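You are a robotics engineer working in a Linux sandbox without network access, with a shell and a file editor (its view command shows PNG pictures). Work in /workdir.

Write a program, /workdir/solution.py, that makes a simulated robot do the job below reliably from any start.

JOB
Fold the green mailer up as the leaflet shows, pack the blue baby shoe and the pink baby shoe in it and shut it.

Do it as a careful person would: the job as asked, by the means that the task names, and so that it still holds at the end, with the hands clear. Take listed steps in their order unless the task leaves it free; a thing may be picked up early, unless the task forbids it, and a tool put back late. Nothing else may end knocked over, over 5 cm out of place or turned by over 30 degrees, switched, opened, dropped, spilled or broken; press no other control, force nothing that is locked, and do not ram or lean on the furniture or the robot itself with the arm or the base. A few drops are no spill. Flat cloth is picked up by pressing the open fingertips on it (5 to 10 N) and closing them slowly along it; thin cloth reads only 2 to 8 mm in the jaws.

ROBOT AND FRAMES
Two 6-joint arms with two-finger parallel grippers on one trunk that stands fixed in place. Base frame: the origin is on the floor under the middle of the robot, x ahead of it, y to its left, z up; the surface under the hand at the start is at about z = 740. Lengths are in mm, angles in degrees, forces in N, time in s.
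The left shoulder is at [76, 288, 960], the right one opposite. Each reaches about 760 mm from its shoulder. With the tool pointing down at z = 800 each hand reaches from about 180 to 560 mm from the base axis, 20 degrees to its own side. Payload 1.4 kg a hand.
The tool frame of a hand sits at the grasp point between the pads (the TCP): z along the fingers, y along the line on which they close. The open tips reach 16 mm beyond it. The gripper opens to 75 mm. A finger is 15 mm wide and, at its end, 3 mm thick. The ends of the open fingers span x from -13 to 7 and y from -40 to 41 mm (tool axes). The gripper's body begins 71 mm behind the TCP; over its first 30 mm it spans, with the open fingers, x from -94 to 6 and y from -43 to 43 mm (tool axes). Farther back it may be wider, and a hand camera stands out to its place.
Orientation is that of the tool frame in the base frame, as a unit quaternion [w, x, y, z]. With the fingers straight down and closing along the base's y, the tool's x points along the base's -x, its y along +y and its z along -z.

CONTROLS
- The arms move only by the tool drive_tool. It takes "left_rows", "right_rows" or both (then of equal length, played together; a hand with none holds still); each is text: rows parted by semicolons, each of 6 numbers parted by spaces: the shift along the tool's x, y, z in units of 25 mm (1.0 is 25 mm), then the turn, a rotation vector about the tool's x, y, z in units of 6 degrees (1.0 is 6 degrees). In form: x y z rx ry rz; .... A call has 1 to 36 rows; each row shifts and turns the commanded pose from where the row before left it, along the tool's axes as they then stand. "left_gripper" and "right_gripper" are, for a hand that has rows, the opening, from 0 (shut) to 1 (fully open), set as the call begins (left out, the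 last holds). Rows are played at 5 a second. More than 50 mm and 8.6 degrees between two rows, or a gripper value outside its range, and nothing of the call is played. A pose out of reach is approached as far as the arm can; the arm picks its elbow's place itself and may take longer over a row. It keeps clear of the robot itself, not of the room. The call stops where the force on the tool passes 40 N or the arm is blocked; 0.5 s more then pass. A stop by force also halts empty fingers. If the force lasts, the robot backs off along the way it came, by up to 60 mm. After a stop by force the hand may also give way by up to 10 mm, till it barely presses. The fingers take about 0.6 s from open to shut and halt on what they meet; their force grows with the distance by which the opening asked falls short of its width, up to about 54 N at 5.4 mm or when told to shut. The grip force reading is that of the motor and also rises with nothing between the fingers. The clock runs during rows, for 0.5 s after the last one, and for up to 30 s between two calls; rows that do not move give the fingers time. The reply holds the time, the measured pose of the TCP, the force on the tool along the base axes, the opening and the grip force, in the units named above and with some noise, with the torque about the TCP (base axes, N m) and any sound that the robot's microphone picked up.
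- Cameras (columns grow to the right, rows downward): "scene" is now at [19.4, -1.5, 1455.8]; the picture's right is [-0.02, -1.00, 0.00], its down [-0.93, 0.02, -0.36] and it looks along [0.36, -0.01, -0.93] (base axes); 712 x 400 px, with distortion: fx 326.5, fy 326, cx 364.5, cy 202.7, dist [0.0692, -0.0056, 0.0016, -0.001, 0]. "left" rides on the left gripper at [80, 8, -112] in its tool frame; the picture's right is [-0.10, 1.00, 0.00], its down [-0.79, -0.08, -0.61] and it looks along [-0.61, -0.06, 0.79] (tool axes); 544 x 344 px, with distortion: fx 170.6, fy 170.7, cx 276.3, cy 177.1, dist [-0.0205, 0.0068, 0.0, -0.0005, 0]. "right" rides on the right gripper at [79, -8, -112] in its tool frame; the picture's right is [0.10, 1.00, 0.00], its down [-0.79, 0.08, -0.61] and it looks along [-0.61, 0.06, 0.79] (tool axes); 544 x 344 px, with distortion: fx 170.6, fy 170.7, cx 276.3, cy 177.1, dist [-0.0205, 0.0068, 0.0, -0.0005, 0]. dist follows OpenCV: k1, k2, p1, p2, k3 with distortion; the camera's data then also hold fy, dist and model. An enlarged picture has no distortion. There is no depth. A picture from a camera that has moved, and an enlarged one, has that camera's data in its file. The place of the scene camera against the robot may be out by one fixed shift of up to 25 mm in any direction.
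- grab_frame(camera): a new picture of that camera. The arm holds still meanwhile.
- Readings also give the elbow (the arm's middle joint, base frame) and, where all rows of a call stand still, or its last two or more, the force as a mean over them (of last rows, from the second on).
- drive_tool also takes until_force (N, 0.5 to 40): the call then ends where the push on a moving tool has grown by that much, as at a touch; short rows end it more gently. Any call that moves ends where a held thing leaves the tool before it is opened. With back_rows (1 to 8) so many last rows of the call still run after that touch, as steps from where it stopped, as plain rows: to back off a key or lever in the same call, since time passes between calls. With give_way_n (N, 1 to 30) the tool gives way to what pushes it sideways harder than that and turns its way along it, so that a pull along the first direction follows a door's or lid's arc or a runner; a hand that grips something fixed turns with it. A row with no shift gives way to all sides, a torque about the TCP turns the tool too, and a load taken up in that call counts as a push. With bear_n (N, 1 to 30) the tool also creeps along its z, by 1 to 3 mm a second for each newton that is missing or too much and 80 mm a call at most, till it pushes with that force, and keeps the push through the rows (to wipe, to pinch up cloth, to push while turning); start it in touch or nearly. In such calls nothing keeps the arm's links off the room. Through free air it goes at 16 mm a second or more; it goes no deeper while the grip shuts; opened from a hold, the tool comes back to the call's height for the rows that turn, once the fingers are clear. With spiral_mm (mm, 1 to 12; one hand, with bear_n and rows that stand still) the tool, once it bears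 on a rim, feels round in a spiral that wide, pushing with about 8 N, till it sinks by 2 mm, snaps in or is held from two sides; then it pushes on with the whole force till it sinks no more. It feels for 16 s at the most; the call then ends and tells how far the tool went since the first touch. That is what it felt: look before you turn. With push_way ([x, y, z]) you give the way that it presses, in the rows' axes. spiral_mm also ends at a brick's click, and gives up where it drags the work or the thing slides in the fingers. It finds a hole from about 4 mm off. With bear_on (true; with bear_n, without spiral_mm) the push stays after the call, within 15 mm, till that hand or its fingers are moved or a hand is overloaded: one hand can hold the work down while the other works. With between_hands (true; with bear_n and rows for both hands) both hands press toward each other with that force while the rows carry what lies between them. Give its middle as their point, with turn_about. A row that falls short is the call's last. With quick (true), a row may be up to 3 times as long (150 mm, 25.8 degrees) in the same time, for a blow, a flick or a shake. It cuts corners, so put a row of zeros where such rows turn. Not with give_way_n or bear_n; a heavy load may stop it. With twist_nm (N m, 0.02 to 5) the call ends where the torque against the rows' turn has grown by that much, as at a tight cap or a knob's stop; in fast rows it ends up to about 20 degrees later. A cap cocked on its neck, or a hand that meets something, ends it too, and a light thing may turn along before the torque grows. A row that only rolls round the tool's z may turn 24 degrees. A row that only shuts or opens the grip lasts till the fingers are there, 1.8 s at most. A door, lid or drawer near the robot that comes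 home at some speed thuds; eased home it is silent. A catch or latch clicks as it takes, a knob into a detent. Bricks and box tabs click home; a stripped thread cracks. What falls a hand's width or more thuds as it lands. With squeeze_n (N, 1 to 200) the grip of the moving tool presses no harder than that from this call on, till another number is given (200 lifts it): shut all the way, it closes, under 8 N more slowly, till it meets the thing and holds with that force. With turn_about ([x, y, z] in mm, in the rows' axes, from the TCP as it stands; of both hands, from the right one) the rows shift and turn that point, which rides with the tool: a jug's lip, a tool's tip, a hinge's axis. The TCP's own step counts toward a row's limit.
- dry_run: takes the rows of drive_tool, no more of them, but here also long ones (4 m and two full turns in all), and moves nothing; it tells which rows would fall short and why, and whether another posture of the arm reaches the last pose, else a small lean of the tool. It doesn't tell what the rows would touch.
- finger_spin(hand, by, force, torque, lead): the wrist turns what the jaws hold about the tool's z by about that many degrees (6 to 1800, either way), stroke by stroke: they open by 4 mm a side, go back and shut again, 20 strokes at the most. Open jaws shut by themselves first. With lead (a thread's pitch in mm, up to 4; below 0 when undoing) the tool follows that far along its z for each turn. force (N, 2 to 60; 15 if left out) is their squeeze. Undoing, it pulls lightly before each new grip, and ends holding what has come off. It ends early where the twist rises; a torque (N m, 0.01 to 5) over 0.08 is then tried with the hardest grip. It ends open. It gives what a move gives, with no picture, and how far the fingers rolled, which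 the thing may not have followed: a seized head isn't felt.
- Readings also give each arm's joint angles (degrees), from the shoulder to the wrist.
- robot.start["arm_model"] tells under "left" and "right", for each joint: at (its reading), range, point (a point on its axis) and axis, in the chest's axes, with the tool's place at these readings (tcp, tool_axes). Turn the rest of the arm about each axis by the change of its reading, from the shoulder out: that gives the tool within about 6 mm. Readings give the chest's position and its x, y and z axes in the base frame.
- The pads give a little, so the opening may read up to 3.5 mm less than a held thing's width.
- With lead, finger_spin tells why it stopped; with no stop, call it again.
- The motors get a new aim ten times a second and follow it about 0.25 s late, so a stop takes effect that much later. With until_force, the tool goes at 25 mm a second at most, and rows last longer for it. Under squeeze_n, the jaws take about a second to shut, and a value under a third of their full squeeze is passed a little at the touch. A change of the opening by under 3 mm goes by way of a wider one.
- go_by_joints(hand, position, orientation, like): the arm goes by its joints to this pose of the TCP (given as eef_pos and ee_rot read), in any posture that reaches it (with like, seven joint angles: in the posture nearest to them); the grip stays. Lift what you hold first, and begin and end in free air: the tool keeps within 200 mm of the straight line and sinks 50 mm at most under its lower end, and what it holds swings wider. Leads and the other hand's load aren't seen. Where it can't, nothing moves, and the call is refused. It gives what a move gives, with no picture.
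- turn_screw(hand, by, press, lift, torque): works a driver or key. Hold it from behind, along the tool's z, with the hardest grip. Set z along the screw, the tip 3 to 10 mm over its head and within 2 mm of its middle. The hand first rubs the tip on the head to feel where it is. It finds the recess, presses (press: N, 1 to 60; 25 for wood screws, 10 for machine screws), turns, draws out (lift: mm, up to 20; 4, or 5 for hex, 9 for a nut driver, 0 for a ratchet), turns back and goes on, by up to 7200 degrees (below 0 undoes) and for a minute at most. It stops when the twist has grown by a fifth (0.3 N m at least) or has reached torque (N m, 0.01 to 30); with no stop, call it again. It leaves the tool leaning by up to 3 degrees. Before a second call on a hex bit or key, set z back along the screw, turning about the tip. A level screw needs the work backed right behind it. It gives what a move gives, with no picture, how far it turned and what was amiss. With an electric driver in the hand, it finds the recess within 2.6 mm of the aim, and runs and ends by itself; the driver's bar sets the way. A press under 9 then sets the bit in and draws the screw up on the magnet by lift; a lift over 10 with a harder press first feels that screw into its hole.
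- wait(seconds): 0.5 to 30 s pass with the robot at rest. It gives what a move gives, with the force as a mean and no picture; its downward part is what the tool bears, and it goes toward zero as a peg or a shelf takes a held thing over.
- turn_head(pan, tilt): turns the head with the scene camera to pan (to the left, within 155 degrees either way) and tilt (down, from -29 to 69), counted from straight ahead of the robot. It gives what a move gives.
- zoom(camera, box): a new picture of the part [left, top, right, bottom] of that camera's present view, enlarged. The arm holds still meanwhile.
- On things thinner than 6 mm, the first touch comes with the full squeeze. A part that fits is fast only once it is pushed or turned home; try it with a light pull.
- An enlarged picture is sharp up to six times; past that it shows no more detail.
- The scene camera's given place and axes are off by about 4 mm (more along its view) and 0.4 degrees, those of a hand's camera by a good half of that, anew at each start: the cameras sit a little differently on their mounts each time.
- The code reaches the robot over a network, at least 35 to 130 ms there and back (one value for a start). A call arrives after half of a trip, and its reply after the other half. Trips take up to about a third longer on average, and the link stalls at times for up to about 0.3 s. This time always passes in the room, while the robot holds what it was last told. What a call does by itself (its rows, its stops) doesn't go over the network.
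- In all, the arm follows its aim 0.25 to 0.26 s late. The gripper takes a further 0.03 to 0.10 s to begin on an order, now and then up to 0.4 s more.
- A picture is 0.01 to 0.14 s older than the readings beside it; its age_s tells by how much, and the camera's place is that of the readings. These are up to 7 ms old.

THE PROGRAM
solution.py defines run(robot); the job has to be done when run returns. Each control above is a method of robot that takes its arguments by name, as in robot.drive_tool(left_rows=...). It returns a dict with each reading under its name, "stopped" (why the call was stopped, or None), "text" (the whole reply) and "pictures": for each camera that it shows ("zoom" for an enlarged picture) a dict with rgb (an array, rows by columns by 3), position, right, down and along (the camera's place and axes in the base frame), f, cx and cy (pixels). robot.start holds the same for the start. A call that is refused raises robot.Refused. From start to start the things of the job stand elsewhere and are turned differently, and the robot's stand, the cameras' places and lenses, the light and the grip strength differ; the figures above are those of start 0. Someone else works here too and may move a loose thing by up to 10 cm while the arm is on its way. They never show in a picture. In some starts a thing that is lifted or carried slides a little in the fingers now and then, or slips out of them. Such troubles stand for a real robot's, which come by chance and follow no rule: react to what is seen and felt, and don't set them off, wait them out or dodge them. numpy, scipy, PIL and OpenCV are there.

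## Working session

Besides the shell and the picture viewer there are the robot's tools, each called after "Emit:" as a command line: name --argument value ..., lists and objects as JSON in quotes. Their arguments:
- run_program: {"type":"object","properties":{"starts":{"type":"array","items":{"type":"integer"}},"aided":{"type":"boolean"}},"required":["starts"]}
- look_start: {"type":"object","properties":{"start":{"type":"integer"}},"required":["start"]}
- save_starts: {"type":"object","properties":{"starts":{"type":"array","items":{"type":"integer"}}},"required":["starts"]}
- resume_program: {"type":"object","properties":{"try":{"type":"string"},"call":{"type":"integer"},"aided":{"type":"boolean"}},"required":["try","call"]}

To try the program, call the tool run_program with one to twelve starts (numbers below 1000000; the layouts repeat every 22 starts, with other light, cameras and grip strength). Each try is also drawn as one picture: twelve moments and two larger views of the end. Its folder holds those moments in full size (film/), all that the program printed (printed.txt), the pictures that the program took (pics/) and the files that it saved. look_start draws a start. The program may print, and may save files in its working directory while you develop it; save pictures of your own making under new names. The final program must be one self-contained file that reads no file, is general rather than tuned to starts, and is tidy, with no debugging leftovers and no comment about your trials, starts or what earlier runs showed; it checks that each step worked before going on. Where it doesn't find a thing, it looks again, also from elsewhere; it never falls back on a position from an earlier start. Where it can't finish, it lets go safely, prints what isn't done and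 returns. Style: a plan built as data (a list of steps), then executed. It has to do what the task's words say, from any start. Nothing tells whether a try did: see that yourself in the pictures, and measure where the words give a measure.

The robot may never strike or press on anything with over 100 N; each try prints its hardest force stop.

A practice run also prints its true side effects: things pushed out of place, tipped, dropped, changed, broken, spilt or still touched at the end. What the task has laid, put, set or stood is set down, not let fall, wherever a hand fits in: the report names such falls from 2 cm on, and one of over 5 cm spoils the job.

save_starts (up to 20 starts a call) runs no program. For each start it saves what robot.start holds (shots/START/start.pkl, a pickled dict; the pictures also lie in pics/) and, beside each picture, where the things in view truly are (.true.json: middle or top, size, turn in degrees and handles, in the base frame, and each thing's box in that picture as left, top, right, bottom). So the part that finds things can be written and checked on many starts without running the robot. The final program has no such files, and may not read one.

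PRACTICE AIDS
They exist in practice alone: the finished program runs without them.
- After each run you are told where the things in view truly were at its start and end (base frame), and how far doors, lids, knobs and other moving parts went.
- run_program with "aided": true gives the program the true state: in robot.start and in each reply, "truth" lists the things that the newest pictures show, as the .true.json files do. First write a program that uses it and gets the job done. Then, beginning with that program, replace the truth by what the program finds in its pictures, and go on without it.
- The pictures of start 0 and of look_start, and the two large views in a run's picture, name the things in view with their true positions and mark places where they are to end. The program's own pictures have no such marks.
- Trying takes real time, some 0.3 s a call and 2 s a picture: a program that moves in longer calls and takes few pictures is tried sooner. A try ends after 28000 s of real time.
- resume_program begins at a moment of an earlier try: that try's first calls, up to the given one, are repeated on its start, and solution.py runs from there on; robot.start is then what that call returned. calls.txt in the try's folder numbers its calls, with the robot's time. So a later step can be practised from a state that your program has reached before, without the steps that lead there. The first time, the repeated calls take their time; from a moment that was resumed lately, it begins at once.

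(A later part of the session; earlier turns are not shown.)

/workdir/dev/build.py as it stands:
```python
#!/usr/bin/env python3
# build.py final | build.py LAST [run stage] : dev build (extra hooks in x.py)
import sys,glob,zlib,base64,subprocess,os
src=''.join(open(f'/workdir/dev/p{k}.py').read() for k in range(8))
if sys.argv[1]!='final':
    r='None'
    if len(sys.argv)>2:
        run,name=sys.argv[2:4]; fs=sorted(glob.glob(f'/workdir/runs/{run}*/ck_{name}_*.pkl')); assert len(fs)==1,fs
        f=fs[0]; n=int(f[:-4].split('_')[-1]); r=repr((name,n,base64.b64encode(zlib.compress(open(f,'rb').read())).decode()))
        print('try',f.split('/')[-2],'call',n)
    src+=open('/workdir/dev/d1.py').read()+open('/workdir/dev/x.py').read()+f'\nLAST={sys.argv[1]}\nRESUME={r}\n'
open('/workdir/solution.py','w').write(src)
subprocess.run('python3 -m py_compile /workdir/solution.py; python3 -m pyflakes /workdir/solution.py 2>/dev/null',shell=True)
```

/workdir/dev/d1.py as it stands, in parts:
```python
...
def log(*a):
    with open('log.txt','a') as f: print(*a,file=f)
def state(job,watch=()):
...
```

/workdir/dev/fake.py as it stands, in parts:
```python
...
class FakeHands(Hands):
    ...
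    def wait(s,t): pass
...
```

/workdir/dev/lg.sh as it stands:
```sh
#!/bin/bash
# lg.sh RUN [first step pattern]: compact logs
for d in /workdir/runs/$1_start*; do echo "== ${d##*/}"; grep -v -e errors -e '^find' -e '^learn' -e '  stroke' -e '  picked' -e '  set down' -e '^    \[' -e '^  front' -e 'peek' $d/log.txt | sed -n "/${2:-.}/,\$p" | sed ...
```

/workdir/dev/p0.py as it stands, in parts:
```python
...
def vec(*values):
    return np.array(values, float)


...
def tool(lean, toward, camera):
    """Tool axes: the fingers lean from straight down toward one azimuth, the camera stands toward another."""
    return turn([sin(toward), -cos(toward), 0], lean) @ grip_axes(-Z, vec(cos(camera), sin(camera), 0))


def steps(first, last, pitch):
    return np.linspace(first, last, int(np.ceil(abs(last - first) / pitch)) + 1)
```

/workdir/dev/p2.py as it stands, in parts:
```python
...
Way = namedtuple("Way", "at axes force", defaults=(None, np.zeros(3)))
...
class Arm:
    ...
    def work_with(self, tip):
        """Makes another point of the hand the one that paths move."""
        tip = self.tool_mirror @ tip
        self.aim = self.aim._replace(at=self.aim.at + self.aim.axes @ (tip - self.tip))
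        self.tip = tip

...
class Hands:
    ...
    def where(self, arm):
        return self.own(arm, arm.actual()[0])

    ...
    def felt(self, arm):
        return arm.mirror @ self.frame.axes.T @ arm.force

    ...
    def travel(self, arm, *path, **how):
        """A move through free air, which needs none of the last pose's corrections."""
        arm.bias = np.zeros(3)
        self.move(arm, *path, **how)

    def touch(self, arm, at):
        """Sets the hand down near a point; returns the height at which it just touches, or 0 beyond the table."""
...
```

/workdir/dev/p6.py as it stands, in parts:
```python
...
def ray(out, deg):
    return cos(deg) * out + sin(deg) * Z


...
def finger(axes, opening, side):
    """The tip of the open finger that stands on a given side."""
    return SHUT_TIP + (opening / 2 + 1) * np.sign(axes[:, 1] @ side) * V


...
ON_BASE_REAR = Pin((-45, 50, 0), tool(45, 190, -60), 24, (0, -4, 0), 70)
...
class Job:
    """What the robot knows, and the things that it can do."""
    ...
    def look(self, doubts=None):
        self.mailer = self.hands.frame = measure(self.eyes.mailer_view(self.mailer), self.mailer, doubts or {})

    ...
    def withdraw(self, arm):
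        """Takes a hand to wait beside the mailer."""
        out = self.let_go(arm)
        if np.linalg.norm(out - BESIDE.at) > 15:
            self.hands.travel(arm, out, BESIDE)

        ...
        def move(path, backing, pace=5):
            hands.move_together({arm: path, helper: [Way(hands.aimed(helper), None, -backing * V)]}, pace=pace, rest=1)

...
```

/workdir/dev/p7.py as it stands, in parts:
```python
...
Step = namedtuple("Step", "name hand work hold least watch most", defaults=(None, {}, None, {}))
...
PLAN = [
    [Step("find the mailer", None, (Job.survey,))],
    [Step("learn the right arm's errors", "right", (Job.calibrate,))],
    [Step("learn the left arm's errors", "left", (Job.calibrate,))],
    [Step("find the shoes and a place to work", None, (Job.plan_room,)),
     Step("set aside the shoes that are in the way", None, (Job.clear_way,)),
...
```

Emit:
run_program --starts '[3,9,14,17]' --aided true

```text
start 3: the program ran to its end; ended at 446 s after 265 calls; force stops 0; side effects: none; picture: runs/077_start3/film.png
truly, at the start (base frame, mm): green mailer middle [488.0, -71.0, 741.0], turned 53.0 degrees; blue baby shoe middle [442.0, 264.0, 768.0], turned -112.0 degrees; green mailer inside top [484.0, -68.0, 743.0], turned 53.0 degrees; pink baby shoe middle [348.0, -352.0, 768.0], turned -164.0 degrees; green mailer lid middle [328.0, 49.0, 741.0], turned to -0.0 degrees (shut 90.0, open 0.0); green mailer tuck flap middle [252.0, 106.0, 741.0], turned to -0.0 degrees (shut 90.0, open 0.0); green mailer right lid wing middle [390.0, 133.0, 741.0], turned to 0.0 degrees (shut 90.0, open 0.0); green mailer back wall middle [407.0, -10.0, 741.0], turned to -0.0 degrees (shut 90.0, open 0.0); green mailer left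 lid wing middle [265.0, -35.0, 741.0], turned to 0.0 degrees (shut 90.0, open 0.0); green mailer right back ear middle [476.0, 80.0, 741.0], turned to 0.0 degrees (shut 90.0, open 0.0); green mailer left back ear middle [340.0, -102.0, 741.0], turned to 0.0 degrees (shut 90.0, open 0.0); green mailer left wall top middle [389.0, -203.0, 741.0], turned to 0.0 degrees (shut 90.0, open 0.0); green mailer left inner wall middle [365.0, -234.0, 741.0], turned to 0.0 degrees (shut 90.0, open 0.0); green mailer left outer wall middle [413.0, -171.0, 741.0], turned to 0.0 degrees (shut 90.0, open 0.0); green mailer right outer wall middle [562.0, 30.0, 741.0], turned to 0.0 degrees (shut 90.0, open 0.0); green mailer left front ear middle [499.0, -221.0, 741.0], turned to -0.0 degrees (shut 90.0, open 0.0)
truly, at the end (base frame, mm): green mailer middle [396.0, 10.0, 742.0], turned -90.0 degrees; blue baby shoe middle [447.0, 358.0, 768.0], turned -170.0 degrees; green mailer inside top [400.0, 10.0, 743.0], turned -90.0 degrees; pink baby shoe middle [351.0, -379.0, 768.0], turned -179.0 degrees; yellow duster middle [405.0, -650.0, 757.0]; green mailer left inner wall middle [396.0, 213.0, 750.0], turned to 14.1 degrees (shut 90.0, open 0.0); green mailer right inner wall middle [397.0, -193.0, 750.0], turned to 13.8 degrees (shut 90.0, open 0.0); green mailer left wall top middle [396.0, 175.0, 741.0], turned to -0.1 degrees (shut 90.0, open 0.0); green mailer left front ear middle [297.0, 123.0, 742.0], turned to 0.3 degrees (shut 90.0, open 0.0); green mailer right wall top middle [397.0, -155.0, 742.0], turned to -0.1 degrees (shut 90.0, open 0.0); green mailer left outer wall middle [396.0, 135.0, 742.0], turned to 0.0 degrees (shut 90.0, open 0.0); green mailer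 right front ear middle [297.0, -104.0, 742.0], turned to 0.1 degrees (shut 90.0, open 0.0); green mailer right outer wall middle [397.0, -115.0, 742.0], turned to 0.0 degrees (shut 90.0, open 0.0)
truly, parts that move: green mailer lid turns from 90 (shut) to 0 (open) degrees: -0 at the start, -0.1 to 0.1 on the way, -0 at the end; green mailer tuck flap turns from 90 (shut) to 0 (open) degrees: -0 at the start, -0 to 0.2 on the way, 0.2 at the end; green mailer right lid wing turns from 90 (shut) to 0 (open) degrees: 0 at the start, 0 to 0.2 on the way, 0.2 at the end; green mailer back wall turns from 90 (shut) to 0 (open) degrees: -0 at the start, -0.1 to -0 on the way, 0 at the end; green mailer left lid wing turns from 90 (shut) to 0 (open) degrees: 0 at the start, 0 to 41.5 on the way, 16.1 at the end; green mailer right back ear turns from 90 (shut) to 0 (open) degrees: 0 at the start, 0 to 0.2 on the way, 0.2 at the end; green mailer left back ear turns from 90 (shut) to 0 (open) degrees: 0 at the start, 0 to 0.2 on the way, 0.1 at the end; green mailer left wall top turns from 90 (shut) to 0 (open) degrees: 0 at the start, -0.1 to 12.2 on the way, -0.1 at the end
Trouble in the step 'lift the edge of the front flap': it measures front 1 degrees.
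Trouble in the step 'lift the edge of the front flap': it measures front 1 degrees.
gave up at 7

start 9: the program ran to its end; ended at 372 s after 224 calls; force stops 0; side effects: none; picture: runs/077_start9/film.png
truly, at the start (base frame, mm): green mailer middle [436.0, 136.0, 741.0], turned -122.0 degrees; blue baby shoe middle [297.0, 466.0, 768.0], turned -146.0 degrees; green mailer inside top [440.0, 134.0, 743.0], turned -122.0 degrees; pink baby shoe middle [372.0, -291.0, 768.0], turned 63.0 degrees; yellow duster middle [305.0, -550.0, 757.0]; green mailer front wall middle [351.0, 189.0, 741.0], turned to 0.0 degrees (shut 90.0, open 0.0); green mailer left front ear middle [412.0, 285.0, 741.0], turned to -0.0 degrees (shut 90.0, open 0.0); green mailer right front ear middle [292.0, 91.0, 741.0], turned to -0.0 degrees (shut 90.0, open 0.0); green mailer left outer wall middle [502.0, 243.0, 741.0], turned to 0.0 degrees (shut 90.0, open 0.0); green mailer left wall top middle [523.0, 277.0, 741.0], turned to 0.0 degrees (shut 90.0, open 0.0); green mailer right outer wall middle [371.0, 30.0, 741.0], turned to 0.0 degrees (shut 90.0, open 0.0); green mailer left inner wall middle [543.0, 310.0, 741.0], turned to 0.0 degrees (shut 90.0, open 0.0); green mailer right wall top middle [350.0, -4.0, 741.0], turned to 0.0 degrees (shut 90.0, open 0.0); green mailer back wall middle [522.0, 84.0, 741.0], turned to -0.0 degrees (shut 90.0, open 0.0); leaflet middle [636.0, -323.0, 873.0], turned -71.0 degrees; green mailer left back ear middle [581.0, 181.0, 741.0], turned to 0.0 degrees (shut 90.0, open 0.0)
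truly, at the end (base frame, mm): green mailer middle [380.0, 89.0, 741.0], turned -91.0 degrees; blue baby shoe middle [297.0, 466.0, 768.0], turned -146.0 degrees; green mailer inside top [384.0, 89.0, 743.0], turned -91.0 degrees; pink baby shoe middle [372.0, -307.0, 768.0], turned -3.0 degrees; yellow duster middle [305.0, -550.0, 757.0]; green mailer left inner wall middle [384.0, 292.0, 751.0], turned to 14.7 degrees (shut 90.0, open 0.0); green mailer left wall top middle [383.0, 254.0, 742.0], turned to -0.1 degrees (shut 90.0, open 0.0); green mailer left front ear middle [283.0, 205.0, 742.0], turned to 0.1 degrees (shut 90.0, open 0.0); green mailer left outer wall middle [382.0, 214.0, 742.0], turned to 0.0 degrees (shut 90.0, open 0.0); leaflet middle [636.0, -323.0, 873.0], turned -71.0 degrees; green mailer left back ear middle [481.0, 201.0, 742.0], turned to 0.1 degrees (shut 90.0, open 0.0); green mailer right inner wall middle [377.0, -114.0, 750.0], turned to 13.4 degrees (shut 90.0, open 0.0); green mailer front wall middle [280.0, 91.0, 742.0], turned to -0.0 degrees (shut 90.0, open 0.0); green mailer right wall top middle [377.0, -76.0, 742.0], turned to -0.1 degrees (shut 90.0, open 0.0)
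truly, parts that move: green mailer front wall turns from 90 (shut) to 0 (open) degrees: 0 at the start, 0 to 0.1 on the way, -0 at the end; green mailer left front ear turns from 90 (shut) to 0 (open) degrees: -0 at the start, -0 to 0.1 on the way, 0.1 at the end; green mailer right front ear turns from 90 (shut) to 0 (open) degrees: -0 at the start, -0 to 0.1 on the way, 0.1 at the end; green mailer left outer wall turns from 90 (shut) to 0 (open) degrees: 0 at the start, 0 to 0 on the way, 0 at the end; green mailer left wall top turns from 90 (shut) to 0 (open) degrees: 0 at the start, -0.7 to 12.2 on the way, -0.1 at the end; green mailer right outer wall turns from 90 (shut) to 0 (open) degrees: 0 at the start, 0 to 0 on the way, 0 at the end; green mailer left inner wall turns from 90 (shut) to 0 (open) degrees: 0 at the start, 0 to 39.6 on the way, 14.7 at the end; green mailer right wall top turns from 90 (shut) to 0 (open) degrees: 0 at the start, -0.1 to 13.4 on the way, -0.1 at the end
Trouble in the step 'lift the edge of the front flap': it measures front 1 degrees.
Trouble in the step 'lift the edge of the front flap': it measures front 1 degrees.
gave up at 7

start 14: the program ran to its end; ended at 981 s after 448 calls; force stops 0; side effects: none; picture: runs/077_start14/film.png
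truly, at the start (base frame, mm): green mailer middle [502.0, -160.0, 741.0], turned 19.0 degrees; blue baby shoe middle [343.0, 278.0, 768.0], turned -44.0 degrees; green mailer inside top [500.0, -156.0, 743.0], turned 19.0 degrees; pink baby shoe middle [305.0, -538.0, 768.0], turned -23.0 degrees; yellow duster middle [355.0, -700.0, 757.0]; green mailer left lid wing middle [337.0, -6.0, 741.0], turned to 0.0 degrees (shut 90.0, open 0.0); green mailer left back ear middle [362.0, -104.0, 741.0], turned to 0.0 degrees (shut 90.0, open 0.0); green mailer lid middle [436.0, 28.0, 741.0], turned to -0.0 degrees (shut 90.0, open 0.0); green mailer tuck flap middle [405.0, 118.0, 741.0], turned to -0.0 degrees (shut 90.0, open 0.0); green mailer back wall middle [469.0, -65.0, 741.0], turned to -0.0 degrees (shut 90.0, open 0.0); green mailer left wall top middle [346.0, -214.0, 741.0], turned to 0.0 degrees (shut 90.0, open 0.0); green mailer left inner wall middle [309.0, -227.0, 741.0], turned to 0.0 degrees (shut 90.0, open 0.0); green mailer left outer wall middle [384.0, -201.0, 741.0], turned to 0.0 degrees (shut 90.0, open 0.0); green mailer right lid wing middle [535.0, 63.0, 741.0], turned to 0.0 degrees (shut 90.0, open 0.0); green mailer right back ear middle [577.0, -29.0, 741.0], turned to 0.0 degrees (shut 90.0, open 0.0); green mailer left front ear middle [427.0, -291.0, 741.0], turned to -0.0 degrees (shut 90.0, open 0.0)
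truly, at the end (base frame, mm): green mailer middle [390.0, 12.0, 741.0], turned -88.0 degrees; blue baby shoe middle [471.0, 337.0, 768.0], turned -1.0 degrees; green mailer inside top [394.0, 13.0, 743.0], turned -88.0 degrees; pink baby shoe middle [305.0, -538.0, 768.0], turned -23.0 degrees; yellow duster middle [355.0, -700.0, 757.0]; green mailer left inner wall middle [383.0, 215.0, 751.0], turned to 13.5 degrees (shut 90.0, open 0.0); green mailer left wall top middle [384.0, 177.0, 742.0], turned to 0.7 degrees (shut 90.0, open 0.0); green mailer left lid wing middle [460.0, 119.0, 877.0], turned to 13.0 degrees (shut 90.0, open 0.0); green mailer left front ear middle [349.0, 105.0, 778.0], turned to 71.5 degrees (shut 90.0, open 0.0); green mailer left outer wall middle [385.0, 137.0, 742.0], turned to 0.1 degrees (shut 90.0, open 0.0); leaflet middle [655.0, -570.0, 873.0], turned -75.0 degrees; green mailer left back ear middle [426.0, 103.0, 780.0], turned to 81.8 degrees (shut 90.0, open 0.0); green mailer right lid wing middle [474.0, -89.0, 876.0], turned to 0.1 degrees (shut 90.0, open 0.0); green mailer right wall top middle [393.0, -73.0, 815.0], turned to 76.2 degrees (shut 90.0, open 0.0); green mailer right outer wall middle [393.0, -76.0, 778.0], turned to 89.7 degrees (shut 90.0, open 0.0); green mailer right inner wall middle [393.0, -69.0, 780.0], turned to 103.1 degrees (shut 90.0, open 0.0)
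truly, parts that move: green mailer left lid wing turns from 90 (shut) to 0 (open) degrees: 0 at the start, 0 to 40 on the way, 13 at the end; green mailer left back ear turns from 90 (shut) to 0 (open) degrees: 0 at the start, -24.2 to 139.4 on the way, 81.8 at the end; green mailer lid turns from 90 (shut) to 0 (open) degrees: -0 at the start, -4.8 to 11.8 on the way, -1.1 at the end; green mailer tuck flap turns from 90 (shut) to 0 (open) degrees: -0 at the start, -0 to 0.2 on the way, 0.1 at the end; green mailer back wall turns from 90 (shut) to 0 (open) degrees: -0 at the start, -0.1 to 146.5 on the way, 83.7 at the end; green mailer left wall top turns from 90 (shut) to 0 (open) degrees: 0 at the start, -0.3 to 13.4 on the way, 0.7 at the end; green mailer left inner wall turns from 90 (shut) to 0 (open) degrees: 0 at the start, 0 to 37.8 on the way, 13.5 at the end; green mailer left outer wall turns from 90 (shut) to 0 (open) degrees: 0 at the start, -0.1 to 0.3 on the way, 0.1 at the end
Trouble in the step 'set aside the shoes that are in the way': the fingers shut beside the blue shoe.
Trouble in the step 'lift the edge of the front flap': it measures front 2 degrees.
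Trouble in the step 'lay the left wing back': it measures left wing 16 degrees.
Trouble in the step 'lay the left wing back': it measures left wing 14 degrees.
gave up at 14

start 17: the program ran to its end; ended at 889 s after 407 calls; force stops 0; side effects: shoe mailer right side is still touched; shoe mailer right inner is still touched; picture: runs/077_start17/film.png
truly, at the start (base frame, mm): green mailer middle [486.0, 44.0, 741.0], turned 129.0 degrees; blue baby shoe middle [528.0, 386.0, 768.0], turned -147.0 degrees; green mailer inside top [483.0, 41.0, 743.0], turned 129.0 degrees; pink baby shoe middle [592.0, -239.0, 768.0], turned 32.0 degrees; yellow duster middle [455.0, -500.0, 757.0]; green mailer tuck flap middle [257.0, -141.0, 741.0], turned to -0.0 degrees (shut 90.0, open 0.0); green mailer left lid wing middle [397.0, -163.0, 741.0], turned to 0.0 degrees (shut 90.0, open 0.0); green mailer right inner wall middle [358.0, 203.0, 741.0], turned to 0.0 degrees (shut 90.0, open 0.0); green mailer right wall top middle [383.0, 172.0, 741.0], turned to 0.0 degrees (shut 90.0, open 0.0); green mailer lid middle [331.0, -82.0, 741.0], turned to -0.0 degrees (shut 90.0, open 0.0); green mailer left back ear middle [481.0, -107.0, 741.0], turned to 0.0 degrees (shut 90.0, open 0.0); green mailer right outer wall middle [408.0, 141.0, 741.0], turned to 0.0 degrees (shut 90.0, open 0.0)
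truly, at the end (base frame, mm): green mailer middle [212.0, -400.0, 925.0], turned -76.0 degrees; blue baby shoe middle [476.0, 383.0, 768.0], turned 180.0 degrees; pink baby shoe middle [475.0, -342.0, 768.0], turned -1.0 degrees; green mailer right outer wall middle [254.0, -466.0, 981.0], turned to 89.1 degrees (shut 90.0, open 0.0); green mailer right inner wall middle [255.0, -445.0, 980.0], turned to 108.8 degrees (shut 90.0, open 0.0); green mailer right back ear middle [285.0, -464.0, 955.0], turned to 89.4 degrees (shut 90.0, open 0.0); green mailer right wall top middle [278.0, -448.0, 1007.0], turned to 47.6 degrees (shut 90.0, open 0.0); green mailer right front ear middle [226.0, -460.0, 1003.0], turned to 89.5 degrees (shut 90.0, open 0.0); green mailer back wall middle [286.0, -389.0, 906.0], turned to 82.7 degrees (shut 90.0, open 0.0); green mailer front wall middle [185.0, -381.0, 992.0], turned to 88.3 degrees (shut 90.0, open 0.0); green mailer right lid wing middle [377.0, -444.0, 1003.0], turned to 0.1 degrees (shut 90.0, open 0.0); green mailer lid middle [354.0, -349.0, 966.0], turned to 2.9 degrees (shut 90.0, open 0.0); green mailer left back ear middle [246.0, -299.0, 891.0], turned to 68.6 degrees (shut 90.0, open 0.0); green mailer left front ear middle [184.0, -297.0, 942.0], turned to 70.7 degrees (shut 90.0, open 0.0); green mailer left outer wall middle [184.0, -285.0, 883.0], turned to 0.7 degrees (shut 90.0, open 0.0); green mailer left lid wing middle [324.0, -254.0, 937.0], turned to 19.1 degrees (shut 90.0, open 0.0)
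truly, parts that move: green mailer tuck flap turns from 90 (shut) to 0 (open) degrees: -0 at the start, -0 to 0.2 on the way, 0.1 at the end; green mailer left lid wing turns from 90 (shut) to 0 (open) degrees: 0 at the start, 0 to 40.4 on the way, 19.1 at the end; green mailer right inner wall turns from 90 (shut) to 0 (open) degrees: 0 at the start, -0.1 to 123.9 on the way, 108.8 at the end; green mailer right wall top turns from 90 (shut) to 0 (open) degrees: 0 at the start, -0.1 to 62.6 on the way, 47.6 at the end; green mailer lid turns from 90 (shut) to 0 (open) degrees: -0 at the start, -0 to 16.9 on the way, 2.9 at the end; green mailer left back ear turns from 90 (shut) to 0 (open) degrees: 0 at the start, -23.2 to 136.2 on the way, 68.6 at the end; green mailer right outer wall turns from 90 (shut) to 0 (open) degrees: 0 at the start, -0.1 to 90.4 on the way, 89.1 at the end; green mailer right front ear turns from 90 (shut) to 0 (open) degrees: -0 at the start, -27.8 to 148.2 on the way, 89.5 at the end
Trouble in the step 'fold the right wall over the ears until it clicks': a move was cut short (left hand out of reach, approached as far as the arm can: row 8 (row 8: the arm would meet the other arm; short by 4.0 mm and 0.0 degrees)).
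Trouble in the step 'stand the front wall upright': a move was cut short (right hand out of reach, approached as far as the arm can: row 9 (row 9: the arm would meet the robot's body; short by 24.0 mm and 4.0 degrees)).
gave up at 13
```

```bash
cd /workdir/dev; ./lg.sh 077 'inner flap' 170
```

```text
== 077_start14
== 077_start17
== 077_start3
== 077_start9
```

```bash
cd /workdir/runs; for s in 3 9 14 17; do echo == $s; grep "pry" 077_start$s/trace.txt | awk -F'|' '{print $1 "|" $2}' | grep -E "\[ ?60\. " | sed -E 's/ q\[[^]]*\]//g' | tr -s ' ' | grep -v "30\.\] e" | grep -v -E " [89]\.[0-9]\] e" | head -13 | tail -11; done
```

```text
== 3
212 357.9 pry>touch | l [60. -145. -5.5] e[0.2 0.9 2.4] F[-0.3 -0.7 5.2] w60 
213 359.3 pry | l [60. -142. -1.6] e[-0.9 0.7 -0.3] F[1. -1.3 0.2] w60 
214 360.5 pry | l [60. -141. -2.6] e[1.3 -0.3 -0.3] F[-1. -0.6 3.8] w60 
215 361.8 pry | l [60. -134. -2.6] e[1.7 -0.2 -0.3] F[0.8 -6. 2.8] w60 
216 362.8 pry | l [60. -134. -2.6] e[1.6 -0.2 -0.1] F[-2.8 -3.6 4. ] w60 
217 364.1 pry | l [60. -134. -2.6] e[2.3 0. -1. ] F[-3.6 -7.2 14.1] w60 
218 365.1 pry | l [60. -134. -2.6] e[2.3 0. -1.2] F[-4.6 -5.8 16.8] w60 
219 366.1 pry | l [60. -134. -2.6] e[2.2 0.3 -1. ] F[-2.6 -6.7 13.9] w60 
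220 370.6 pry | l [60. -87.7 63.4] e[-1.4 9.3 -3.7] F[1.6 -1.3 1.1] w60 
221 372.1 pry | l [60. -97. 88.8] e[-2.5 5.9 -0.2] F[-0.1 0.9 -1.4] w60 
241 409.0 pry>touch | l [60. -145. 2.5] e[0.2 0.2 -0.6] F[0.8 -1.6 1.3] w60 
== 9
172 283.1 pry>touch | l [60. -145. -5.5] e[0.3 0.6 2.8] F[-2.3 -2.4 23.7] w60 
173 284.7 pry | l [60. -142. 1.2] e[-0.8 1.7 -0.9] F[0.8 -1.4 -0.1] w60 
174 285.9 pry | l [60. -141. 0.2] e[0.7 -0. -1.8] F[0.3 -2. 3.4] w60 
175 287.2 pry | l [60. -134. 0.2] e[-0.9 0.4 -1.7] F[0.9 -5.4 1.9] w60 
176 288.2 pry | l [60. -134. 0.2] e[-0.8 0.6 -1.8] F[-0.7 -4.1 3.1] w60 
177 289.6 pry | l [60. -134. 0.2] e[-0.5 0.6 -2.1] F[-1.3 -4.8 9.5] w60 
178 290.8 pry | l [60. -134. 0.2] e[-0.2 0.7 -1.8] F[0.6 -7.6 10.7] w60 
179 291.9 pry | l [60. -134. 0.2] e[-0. 0.2 -2.2] F[-3.2 -4.5 20.5] w60 
180 297.1 pry | l [60. -87.7 66.3] e[-2.9 8.5 -3.4] F[1.8 -2.4 0.1] w60 
181 298.7 pry | l [60. -97. 91.7] e[-2.5 6.1 -3. ] F[-0.7 -0.5 -2.1] w60 
201 335.9 pry>touch | l [60. -145. 2.5] e[-0.1 1.2 0.2] F[0.4 0.5 0.9] w60 
== 14
212 352.9 pry>touch | l [60. -145. -5.5] e[0.3 0.4 2.4] F[-0.1 -1. 8. ] w60 
213 354.2 pry | l [60. -142. -1.2] e[-0. -0.8 -0.9] F[0.6 -0.9 0.8] w60 
214 355.4 pry | l [60. -141. -2.2] e[0.6 -1.7 -0.6] F[1.2 -2.8 7.3] w60 
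215 356.8 pry | l [60. -134. -2.2] e[0. 0.1 -0.3] F[2.1 -6.4 1.9] w61 
216 357.8 pry | l [60. -134. -2.2] e[0.1 0.4 -0.4] F[-0.7 -5.6 4.1] w60 
217 359.2 pry | l [60. -134. -2.2] e[0.8 0.3 -1.1] F[-1.2 -7.4 12.7] w60 
218 360.2 pry | l [60. -134. -2.2] e[0.8 0.6 -1.2] F[-4.6 -7.3 15.5] w60 
219 361.2 pry | l [60. -134. -2.2] e[0.6 0.3 -1.2] F[-1.7 -7.2 14.7] w60 
220 365.7 pry | l [60. -87.7 63.8] e[0.2 10.4 -6. ] F[2.2 -1.6 -0.1] w60 
221 367.5 pry | l [60. -97. 89.2] e[-1. 5.7 -4. ] F[0.3 0. -1.7] w60 
242 406.1 pry>touch | l [60. -145. 2.5] e[0.1 -0.2 -0.7] F[-0.4 0.2 0.9] w60 
== 17
218 372.2 pry>touch | l [60. -145. -5.5] e[-0.6 -0. 0.4] F[0.6 -0.3 2.1] w60 
219 373.6 pry>touch | l [60. -145. -9.5] e[-0.1 -1. 0.7] F[-0.7 0. 2.9] w60 
220 374.9 pry>touch | l [60. -145. -13.5] e[0.5 -0.3 3. ] F[-0.3 -5. 12.4] w60 
221 376.6 pry | l [60. -142. -8.1] e[1.2 -0.7 -0.6] F[0.8 -1.4 -0.6] w60 
222 377.8 pry | l [60. -141. -9.1] e[1.7 -1.6 -0.5] F[1.9 -3.8 6.6] w60 
223 379.2 pry | l [60. -134. -9.1] e[0.5 1.4 0. ] F[0.4 -5.7 2.6] w60 
224 380.2 pry | l [60. -134. -9.1] e[0.7 1.5 -0.2] F[-2.9 -4.3 5.9] w60 
225 381.6 pry | l [60. -134. -9.1] e[1.5 1.9 -0.7] F[-2.2 -6.7 10.6] w60 
226 382.8 pry | l [60. -134. -9.1] e[1.9 2. -1.6] F[-3.8 -9. 15.5] w60 
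227 383.8 pry | l [60. -134. -9.1] e[1.9 2.3 -1.7] F[-0.7 -10.2 15.2] w60 
228 388.2 pry | l [60. -87.7 57. ] e[1.5 -6.5 -5.7] F[1.5 -5.7 2.5] w60 
```

```bash
cd /workdir/runs; grep -E "roll_side|seat" 077_start17/trace.txt | awk -F'|' '{print $1 "|" $3 $4}' | sed -E 's/ q\[[^]]*\]//' | tr -s ' '| cut -c1-130 | tail -n +6; echo; grep -E "roll_side|seat" 077_start14/trace.txt | awk -F'|' '{print $1 "|" $3 $4}' | sed -E 's/ q\[[^]]*\]//' | tr -s ' '| cut -c1-130 | tail -n +12;  grep -E "lay_wing" 077_start14/trace.txt | awk -F'|' '{print $1 "|" $2}' | tr -s ' '; grep -E "pick_up" 077_start14/trace.txt | awk -F'|' '{print $1 "|" $2}' | tr -s ' ' | head -20; grep -E "picked|shoes that" 077_start14/log.txt | cut -c1-200
```

```text
356 806.2 roll_side>withdraw | r [63. 22. 67.7] e[1.8 1.7 1.8] F[0.9 -1.2 3.5] w75 
357 807.8 roll_side | r [70. 22. 52.1] e[-7. 5.4 5.1] F[1.9 -2.3 1. ] w75 
358 809.1 roll_side>grip | r [70. 22. 52.1] e[-7.1 5.2 5.1] F[0.4 -1.7 2.3] w60 
359 810.4 roll_side | r [63.4 22. 51. ] e[-4. 5.2 4.4] F[2.2 -1.9 1.7] w60 
360 811.7 roll_side>grip | r [63.4 22. 51. ] e[-3.2 5.1 3.8] F[1.3 -2.1 1.6] w45 
361 813.3 roll_side | r [64.7 22. 38.6] e[-3.1 5.8 5.7] F[-0.6 -0.2 5.3] w45 
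362 814.6 roll_side>grip | r [64.7 22. 38.6] e[-5.5 8.4 7.1] F[0.8 -0.9 2. ] w38 stopped in row 3 (right hand): the held thing lef
363 815.8 roll_side>grip | r [64.7 22. 38.6] e[-6.3 7.2 6.3] F[3.1 -1.8 5.4] w38 
364 817.9 roll_side | r [74.8 22. 27.4] e[-13.3 10.7 10.2] F[-2.1 -3.1 10. ] w38 
365 819.7 seat>grip | r [74.8 22. 27.4] e[-8.4 10.7 9.7] F[-0.3 -2.1 11.2] w24 
366 821.1 seat>grip | r [74.8 22. 27.4] e[-10.5 12.2 10.2] F[0.9 -4. 12.1] w29 
367 822.9 seat>grip | r [74.8 22. 27.4] e[-6.8 11.9 9.8] F[2.1 -4.1 11.3] w18 
368 824.3 seat>grip | r [74.8 22. 27.4] e[-7.5 12.2 9.9] F[1.1 -4.5 10.1] w20 
369 826.0 seat>grip | r [74.8 22. 27.4] e[-4.2 11.2 8.9] F[0.4 -0.9 8.3] w8 
370 827.5 seat>grip | r [74.8 22. 27.4] e[-4.2 12.1 8.9] F[1.7 -2.9 6.5] w9 
371 829.0 roll_side>seat | r [70.5 34.1 18. ] e[-4.9 16.5 16.4] F[2.6 -7.6 20. ] w8 
372 830.0 roll_side>seat | r [70.5 34.1 16. ] e[-4.9 16.7 17.7] F[2.8 -10.3 24. ] w8 
373 831.0 roll_side>seat | r [70.5 34.1 14. ] e[-5.8 19.6 19.4] F[2.9 -9.1 24.5] w8 
374 832.0 roll_side>seat | r [70.5 34.1 12. ] e[-5.8 19.7 20.6] F[3.4 -10.8 26.7] w8 
375 833.0 roll_side>seat | r [70.5 34.1 10. ] e[-7.2 24.5 22.7] F[3.1 -8.9 24.1] w8 
376 834.0 roll_side>seat | r [70.5 34.1 8. ] e[-7. 24.2 23.6] F[3. -9. 25.8] w8 
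377 835.0 roll_side>seat | r [70.5 34.1 6. ] e[-6.5 24. 24. ] F[2.4 -10.3 26.1] w8 
378 836.0 roll_side>seat | r [70.5 34.1 4. ] e[-6.2 23.8 23.7] F[2. -10.7 27.2] w8 
379 837.0 roll_side>seat | r [70.5 34.1 2. ] e[-6.3 24.6 24.6] F[2.3 -11.7 28.8] w9 
380 838.0 roll_side>seat | r [70.5 34.1 0. ] e[-6.4 25.2 25.3] F[3.2 -10.8 27.7] w9 
381 839.5 roll_side>seat | r [70.5 34.1 -2. ] e[-7.8 28.8 25.6] F[1.7 -7.6 22.7] w9 
382 840.5 roll_side>seat | r [70.5 34.1 -4. ] e[-8.2 29.1 26.5] F[2.2 -4.7 23.5] w9 
383 841.4 roll_side>seat | r [70.5 34.1 -6. ] e[-8. 29.7 27. ] F[1.7 -7.1 23.6] w9 
384 842.4 roll_side>seat | r [70.5 34.1 -8. ] e[-7.6 29.4 27.3] F[2.9 -7. 26.8] w9 
385 843.4 roll_side>seat | r [70.5 34.1 -10. ] e[-7.3 28.7 26.8] F[4.9 -9.4 26.6] w9 
386 844.4 roll_side>seat | r [70.5 34.1 -12. ] e[-7.3 28.7 28.1] F[4.2 -7.8 29.5] w9 
387 846.6 roll_side>seat | r [70.5 34.1 16. ] e[-5.8 16.3 8.7] F[-0.8 1.7 1.7] w9 

388 852.2 roll_side>grip | r [64.7 22. 38.6] e[-1.3 2.3 4.1] F[0.6 0.2 2.2] w38 
389 853.8 roll_side | r [74.8 22. 27.4] e[-3.2 2.8 4.1] F[-0.6 -0.2 3.7] w38 
390 855.9 seat>grip | r [74.8 22. 27.4] e[0.2 2.7 3.3] F[0.1 -0.8 2.5] w8 
391 857.3 seat>grip | r [74.8 22. 27.4] e[0.3 2.6 3.4] F[-1.3 1.7 1.2] w9 
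392 858.7 roll_side>seat | r [75.1 24.6 18. ] e[1.6 2.6 4.8] F[1.5 -5.1 9.9] w9 
393 859.9 roll_side>seat | r [75.1 24.6 14. ] e[1.5 3.2 5.9] F[1.6 -2. 9.9] w9 
394 861.1 roll_side>seat | r [75.1 24.6 10. ] e[1. 3.4 7. ] F[1.7 -1.8 11.9] w9 
395 862.3 roll_side>seat | r [75.1 24.6 6. ] e[1.8 4.2 9.2] F[2.9 -10.3 24.5] w9 
396 863.2 roll_side>seat | r [75.1 24.6 4. ] e[2.1 4.2 10. ] F[1.8 -10.2 26.8] w9 
397 864.2 roll_side>seat | r [75.1 24.6 2. ] e[2.3 3.9 10.4] F[1. -10.6 29.8] w9 heard: click, click
398 865.6 roll_side>seat | r [75.1 24.6 16. ] e[0.7 3.3 1.5] F[-1.8 1.7 -0.8] w9 
409 896.1 lay_wing | l [102.9 39.3 139.8] e[2. 0.4 0.4] F[0.9 -1.9 0.4] w0 q[20 8 127 7 85 30] 
410 898.5 lay_wing | l [120.4 74.1 137.2] e[-1.1 -0. 0.3] F[-0.3 -3.6 0.2] w0 q[15 14 120 7 81 26] 
411 899.9 lay_wing | l [170. 0. 140.] e[2.8 4.6 3.3] F[0.6 1.8 0.5] w0 q[9 -4 138 7 77 22] 
432 947.9 lay_wing | l [105.8 46.1 140.7] e[0.6 -0.6 -1. ] F[0.1 -2. -0.1] w0 q[19 9 125 7 85 30] 
433 950.1 lay_wing | l [120.4 78.4 136.8] e[-0.2 -0.1 -0.4] F[1.4 -3.5 0.4] w0 q[15 15 119 7 81 27] 
434 951.5 lay_wing | l [170. -0. 140.] e[1.3 5.2 0.5] F[-0.3 1.6 0.6] w0 q[9 -4 139 7 78 23] 
50 80.3 pick_up>park | l [430. -128. 210.] e[4.7 6.1 -0.1] F[-0.6 -1.5 -1. ] w75 q[-28 9 97 78 89 -30] 
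51 82.7 clear_way>pick_up | l [266.6 -60.6 110. ] e[-0.2 -2. 0.4] F[-0.2 -2.1 -0.3] w75 q[9 19 108 59 89 -36] 
53 84.5 clear_way>pick_up | l [271. -60.4 70. ] e[-0.4 -0. 2.4] F[-1.2 -0.7 0.9] w75 q[8 23 112 50 89 -37] 
54 85.5 pick_up>settle | l [271. -60.4 70. ] e[-0.9 0.5 -0. ] F[-0.4 -0.4 1.5] w75 q[8 23 112 49 89 -37] 
55 87.7 clear_way>pick_up | l [271. -60.4 18. ] e[0.3 -3.1 0.7] F[-0.8 -1.5 3. ] w75 q[8 31 116 39 89 -37] 
56 88.7 pick_up>settle | l [271. -60.4 18. ] e[0.7 -3.2 0.3] F[-0.4 -3.7 8.9] w75 q[8 31 116 39 89 -37] 
57 89.6 pick_up>settle | l [271. -60.4 18. ] e[0.8 -3.3 0.5] F[0. -4.9 11. ] w75 q[8 32 115 40 89 -37] 
58 95.2 pick_up>grip | l [271. -60.4 18. ] e[-0.2 4.3 -2.8] F[0.8 1.2 1.1] w0 q[8 32 115 38 89 -37] 
70 106.0 pick_up>park | l [430. -128. 210.] e[0.6 0.1 0.3] F[-1.1 -2.2 -0.8] w22 q[-28 9 97 79 89 -31] 
71 108.8 clear_way>pick_up | l [254. 18. 110.] e[0. -3.4 -1.1] F[0.6 -2.9 -0.5] w75 q[10 34 85 65 89 -45] 
73 110.5 clear_way>pick_up | l [258.2 19.2 70. ] e[0.3 -2.7 0.8] F[-0.7 0.3 0.7] w75 q[9 38 89 58 89 -46] 
74 111.5 pick_up>settle | l [258.2 19.2 70. ] e[-0.7 1. -0.6] F[-0.5 -3.3 0.1] w75 q[9 38 88 58 89 -46] 
75 113.7 clear_way>pick_up | l [258.2 19.2 18. ] e[-0.8 0.8 0.3] F[0.1 -0.4 1.5] w75 q[9 44 92 49 89 -46] 
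76 117.9 pick_up>grip | l [258.2 19.2 18. ] e[-0.3 0.9 -0.2] F[-0.6 -1.3 0.8] w34 q[9 44 92 49 89 -46] 
77 119.1 clear_way>pick_up | l [258.2 19.2 33. ] e[-0.3 1. -4.3] F[-0. 0.8 -2.3] w34 q[9 43 91 51 89 -46] 
  FAILED set aside the shoes that are in the way :: the fingers shut beside the blue shoe ['clear_way:1158', 'g:1715'] [58 95s] 495,-153,19 d(-7,7,0)
  picked [417.2 268.2 740. ] 306 [423.0, 265.0, 768.0]
set aside the shoes that are in th [85 131s] 495,-153,19 d(-7,7,0)
```

```bash
cd /workdir/dev; cat > x.py <<'EOF'
ATTEMPTS=1
NEW=((5, 0, 5), (-2, 4, 5), (-2, 5, 4), (-2, 7, 14), (-2, 8, 15), (-2, 8, 15))
OLD=((-2,3.3,4),(-2,5.5,15),(-2,8,15),(-2,11,15),(-2,11,15),(-2,11,15))
HARD=((5, 0, 5), (-2, 4, 5), (-2, 5, 4), (-2, 8, 14), (-2, 11, 15), (-2, 12, 15), (-2, 12, 15))
def trial(job,arm,lean,seq,tops,u=60):
    hands=job.hands; out=-V; length=72.3; edge=vec(u,-136,0); axes=tool(lean,90,0); name=seq; seq=globals()[seq]
    arm.work_with(finger(axes,60,out))
    hands.travel(arm, Way(edge + 14 * out + 30 * Z, axes), opening=60)
    edge = edge + hands.touch(arm, edge + 9 * out) * Z
    crease = edge - length * out
    hands.move(arm, edge + 9 * out + 2 * Z, edge + 6 * out + Z, pace=3)
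    down=0
    for gap,push,want in seq:
        down += 0.8 * (want - arm.force[2])
        hands.move(arm, Way(edge +gap* out, None, -push * out - down * Z), pace=3, rest=1)
    def s(): return ' %s%s'%(hands.where(arm)[1:],hands.felt(arm)[1:])
    t=s(); a0=0
    for top in tops:
        hands.move(arm,*[Way(crease + (length - 2) * ray(out, a), None, -push* ray(out, a)) for a in steps(a0,top,5)], pace=8); a0=top
        t+=' |%d'%top+s()
        if np.linalg.norm(hands.where(arm)-crease)<55: t+=' SLIP'; break
    else:
        hands.wait(1.5); t+=' |w'+s()+(' SLIP' if np.linalg.norm(hands.where(arm)-crease)<55 else ' HELD')
    log(lean,name,t)
    hands.move(arm, vec(u,-150,22+max(0,top-10)*1.3))
def prepare(job):
    def exp(job,arm):
        for k,v in enumerate([(10,'NEW',[10]),(10,'OLD',[10]),(10,'HARD',[10]),(14,'NEW',[10]),(14,'HARD',[10]),(18,'HARD',[10]),(7,'HARD',[10]),(14,'HARD',[10,14,18,22,30])]):
            if k==0: job.hands.travel(arm,Way(vec(60,-160,90),tool(7,90,0)),opening=60)
            trial(job,arm,*v)
            if k%4==3:
                job.withdraw(arm); job.look({'front':(0,20)}); log(state(job)); job.hands.travel(arm,Way(vec(60,-160,90),tool(7,90,0)),opening=60)
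    PLAN[7]=[Step('exp','left',(exp,),(Job.pin,ON_BASE_REAR),{'front':50}, {'front':(0,20)})]
EOF
./build.py 8 072_start9 7
```

```text
try 072_start9 call 153
```

Emit:
resume_program --try "072_start9" --call 153

```text
start 9: the program ran to its end; ended at 483 s after 156 calls; force stops 0; side effects: none; picture: runs/078_start9/film.png
truly, at the start (base frame, mm): green mailer middle [436.0, 136.0, 741.0], turned -122.0 degrees; blue baby shoe middle [297.0, 466.0, 768.0], turned -146.0 degrees; green mailer inside top [440.0, 134.0, 743.0], turned -122.0 degrees; pink baby shoe middle [372.0, -291.0, 768.0], turned 63.0 degrees; yellow duster middle [305.0, -550.0, 757.0]; green mailer front wall middle [351.0, 189.0, 741.0], turned to 0.0 degrees (shut 90.0, open 0.0); green mailer left front ear middle [412.0, 285.0, 741.0], turned to -0.0 degrees (shut 90.0, open 0.0); green mailer right front ear middle [292.0, 91.0, 741.0], turned to -0.0 degrees (shut 90.0, open 0.0); green mailer left outer wall middle [502.0, 243.0, 741.0], turned to 0.0 degrees (shut 90.0, open 0.0); green mailer left wall top middle [523.0, 277.0, 741.0], turned to 0.0 degrees (shut 90.0, open 0.0); green mailer right outer wall middle [371.0, 30.0, 741.0], turned to 0.0 degrees (shut 90.0, open 0.0); green mailer left inner wall middle [543.0, 310.0, 741.0], turned to 0.0 degrees (shut 90.0, open 0.0); green mailer right wall top middle [350.0, -4.0, 741.0], turned to 0.0 degrees (shut 90.0, open 0.0); green mailer back wall middle [522.0, 84.0, 741.0], turned to -0.0 degrees (shut 90.0, open 0.0); leaflet middle [636.0, -323.0, 873.0], turned -71.0 degrees; green mailer left back ear middle [581.0, 181.0, 741.0], turned to 0.0 degrees (shut 90.0, open 0.0)
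truly, at the end (base frame, mm): green mailer middle [379.0, 87.0, 741.0], turned -91.0 degrees; blue baby shoe middle [297.0, 466.0, 768.0], turned -146.0 degrees; green mailer inside top [383.0, 87.0, 743.0], turned -91.0 degrees; pink baby shoe middle [379.0, -308.0, 768.0], turned -1.0 degrees; yellow duster middle [305.0, -550.0, 757.0]; green mailer left inner wall middle [382.0, 290.0, 751.0], turned to 14.5 degrees (shut 90.0, open 0.0); green mailer left wall top middle [382.0, 252.0, 742.0], turned to -0.0 degrees (shut 90.0, open 0.0); green mailer left front ear middle [282.0, 203.0, 742.0], turned to 0.0 degrees (shut 90.0, open 0.0); green mailer left outer wall middle [381.0, 212.0, 742.0], turned to 0.0 degrees (shut 90.0, open 0.0); leaflet middle [636.0, -323.0, 873.0], turned -71.0 degrees; green mailer left back ear middle [480.0, 200.0, 742.0], turned to 0.1 degrees (shut 90.0, open 0.0); green mailer right inner wall middle [377.0, -116.0, 750.0], turned to 14.5 degrees (shut 90.0, open 0.0); green mailer front wall middle [279.0, 89.0, 742.0], turned to -0.0 degrees (shut 90.0, open 0.0); green mailer right wall top middle [377.0, -77.0, 742.0], turned to -0.1 degrees (shut 90.0, open 0.0)
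truly, parts that move: green mailer front wall turns from 90 (shut) to 0 (open) degrees: 0 at the start, 0 to 10.3 on the way, -0 at the end; green mailer left front ear turns from 90 (shut) to 0 (open) degrees: -0 at the start, -0 to 0.1 on the way, 0 at the end; green mailer right front ear turns from 90 (shut) to 0 (open) degrees: -0 at the start, -0 to -0 on the way, -0 at the end; green mailer left outer wall turns from 90 (shut) to 0 (open) degrees: 0 at the start, 0 to 0 on the way, 0 at the end; green mailer left wall top turns from 90 (shut) to 0 (open) degrees: 0 at the start, 0 to 0 on the way, -0 at the end; green mailer right outer wall turns from 90 (shut) to 0 (open) degrees: 0 at the start, 0 to 0 on the way, 0 at the end; green mailer left inner wall turns from 90 (shut) to 0 (open) degrees: 0 at the start, 0 to 14.6 on the way, 14.5 at the end; green mailer right wall top turns from 90 (shut) to 0 (open) degrees: 0 at the start, -0.1 to 0 on the way, -0.1 at the end
Trouble in the step 'exp': it measures front 1 degrees.
gave up at 7
```

```bash
cd /workdir/runs; cat 078*/log.txt | tr -s ' ' | cut -c1-260 | head -11
```

```text
10 NEW [-133.4 -1.8][-5.8 16.1] |10 [-131.7 10.2][-6.2 -3.3] |w [-131.7 10.6][-5.4 -3.2] HELD
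10 OLD [-132.9 -2. ][-8.2 20.5] |10 [-130.8 10.5][-7.4 -3.7] |w [-130.7 10.7][-8.4 -3.2] HELD
10 HARD [-133.1 -1.7][-6.5 14.2] |10 [-128.6 13.1][-4.1 -3.5] |w [-99.8 18.1][-0.2 -1. ] SLIP
14 NEW [-133.3 -1.5][-5.8 14.3] |10 [-112.4 14.7][-0.3 -1.3] SLIP
[226 365s] 360,77,-90
14 HARD [-131.8 -1.4][-11.8 15.1] |10 [-130. 10.2][-9. -2.9] |w [-129.9 10.6][-8.4 -3.8] HELD
18 HARD [-131.8 -1.2][-9.3 19. ] |10 [-129.3 11.6][-8. -3.8] |w [-128.9 12.9][-8.8 -3.2] HELD
7 HARD [-131.8 -1.9][-10.8 11.9] |10 [-129.8 10. ][-7.6 -3.7] |w [-130.1 10.6][-7.1 -3.8] HELD
14 HARD [-132.5 -1.7][-6. 16.5] |10 [-102.1 20.8][-0.1 -1.1] SLIP
[295 461s] 361,78,-90
 FAILED exp :: it measures front 1 degrees [] [298 468s] 361,78,-90
```

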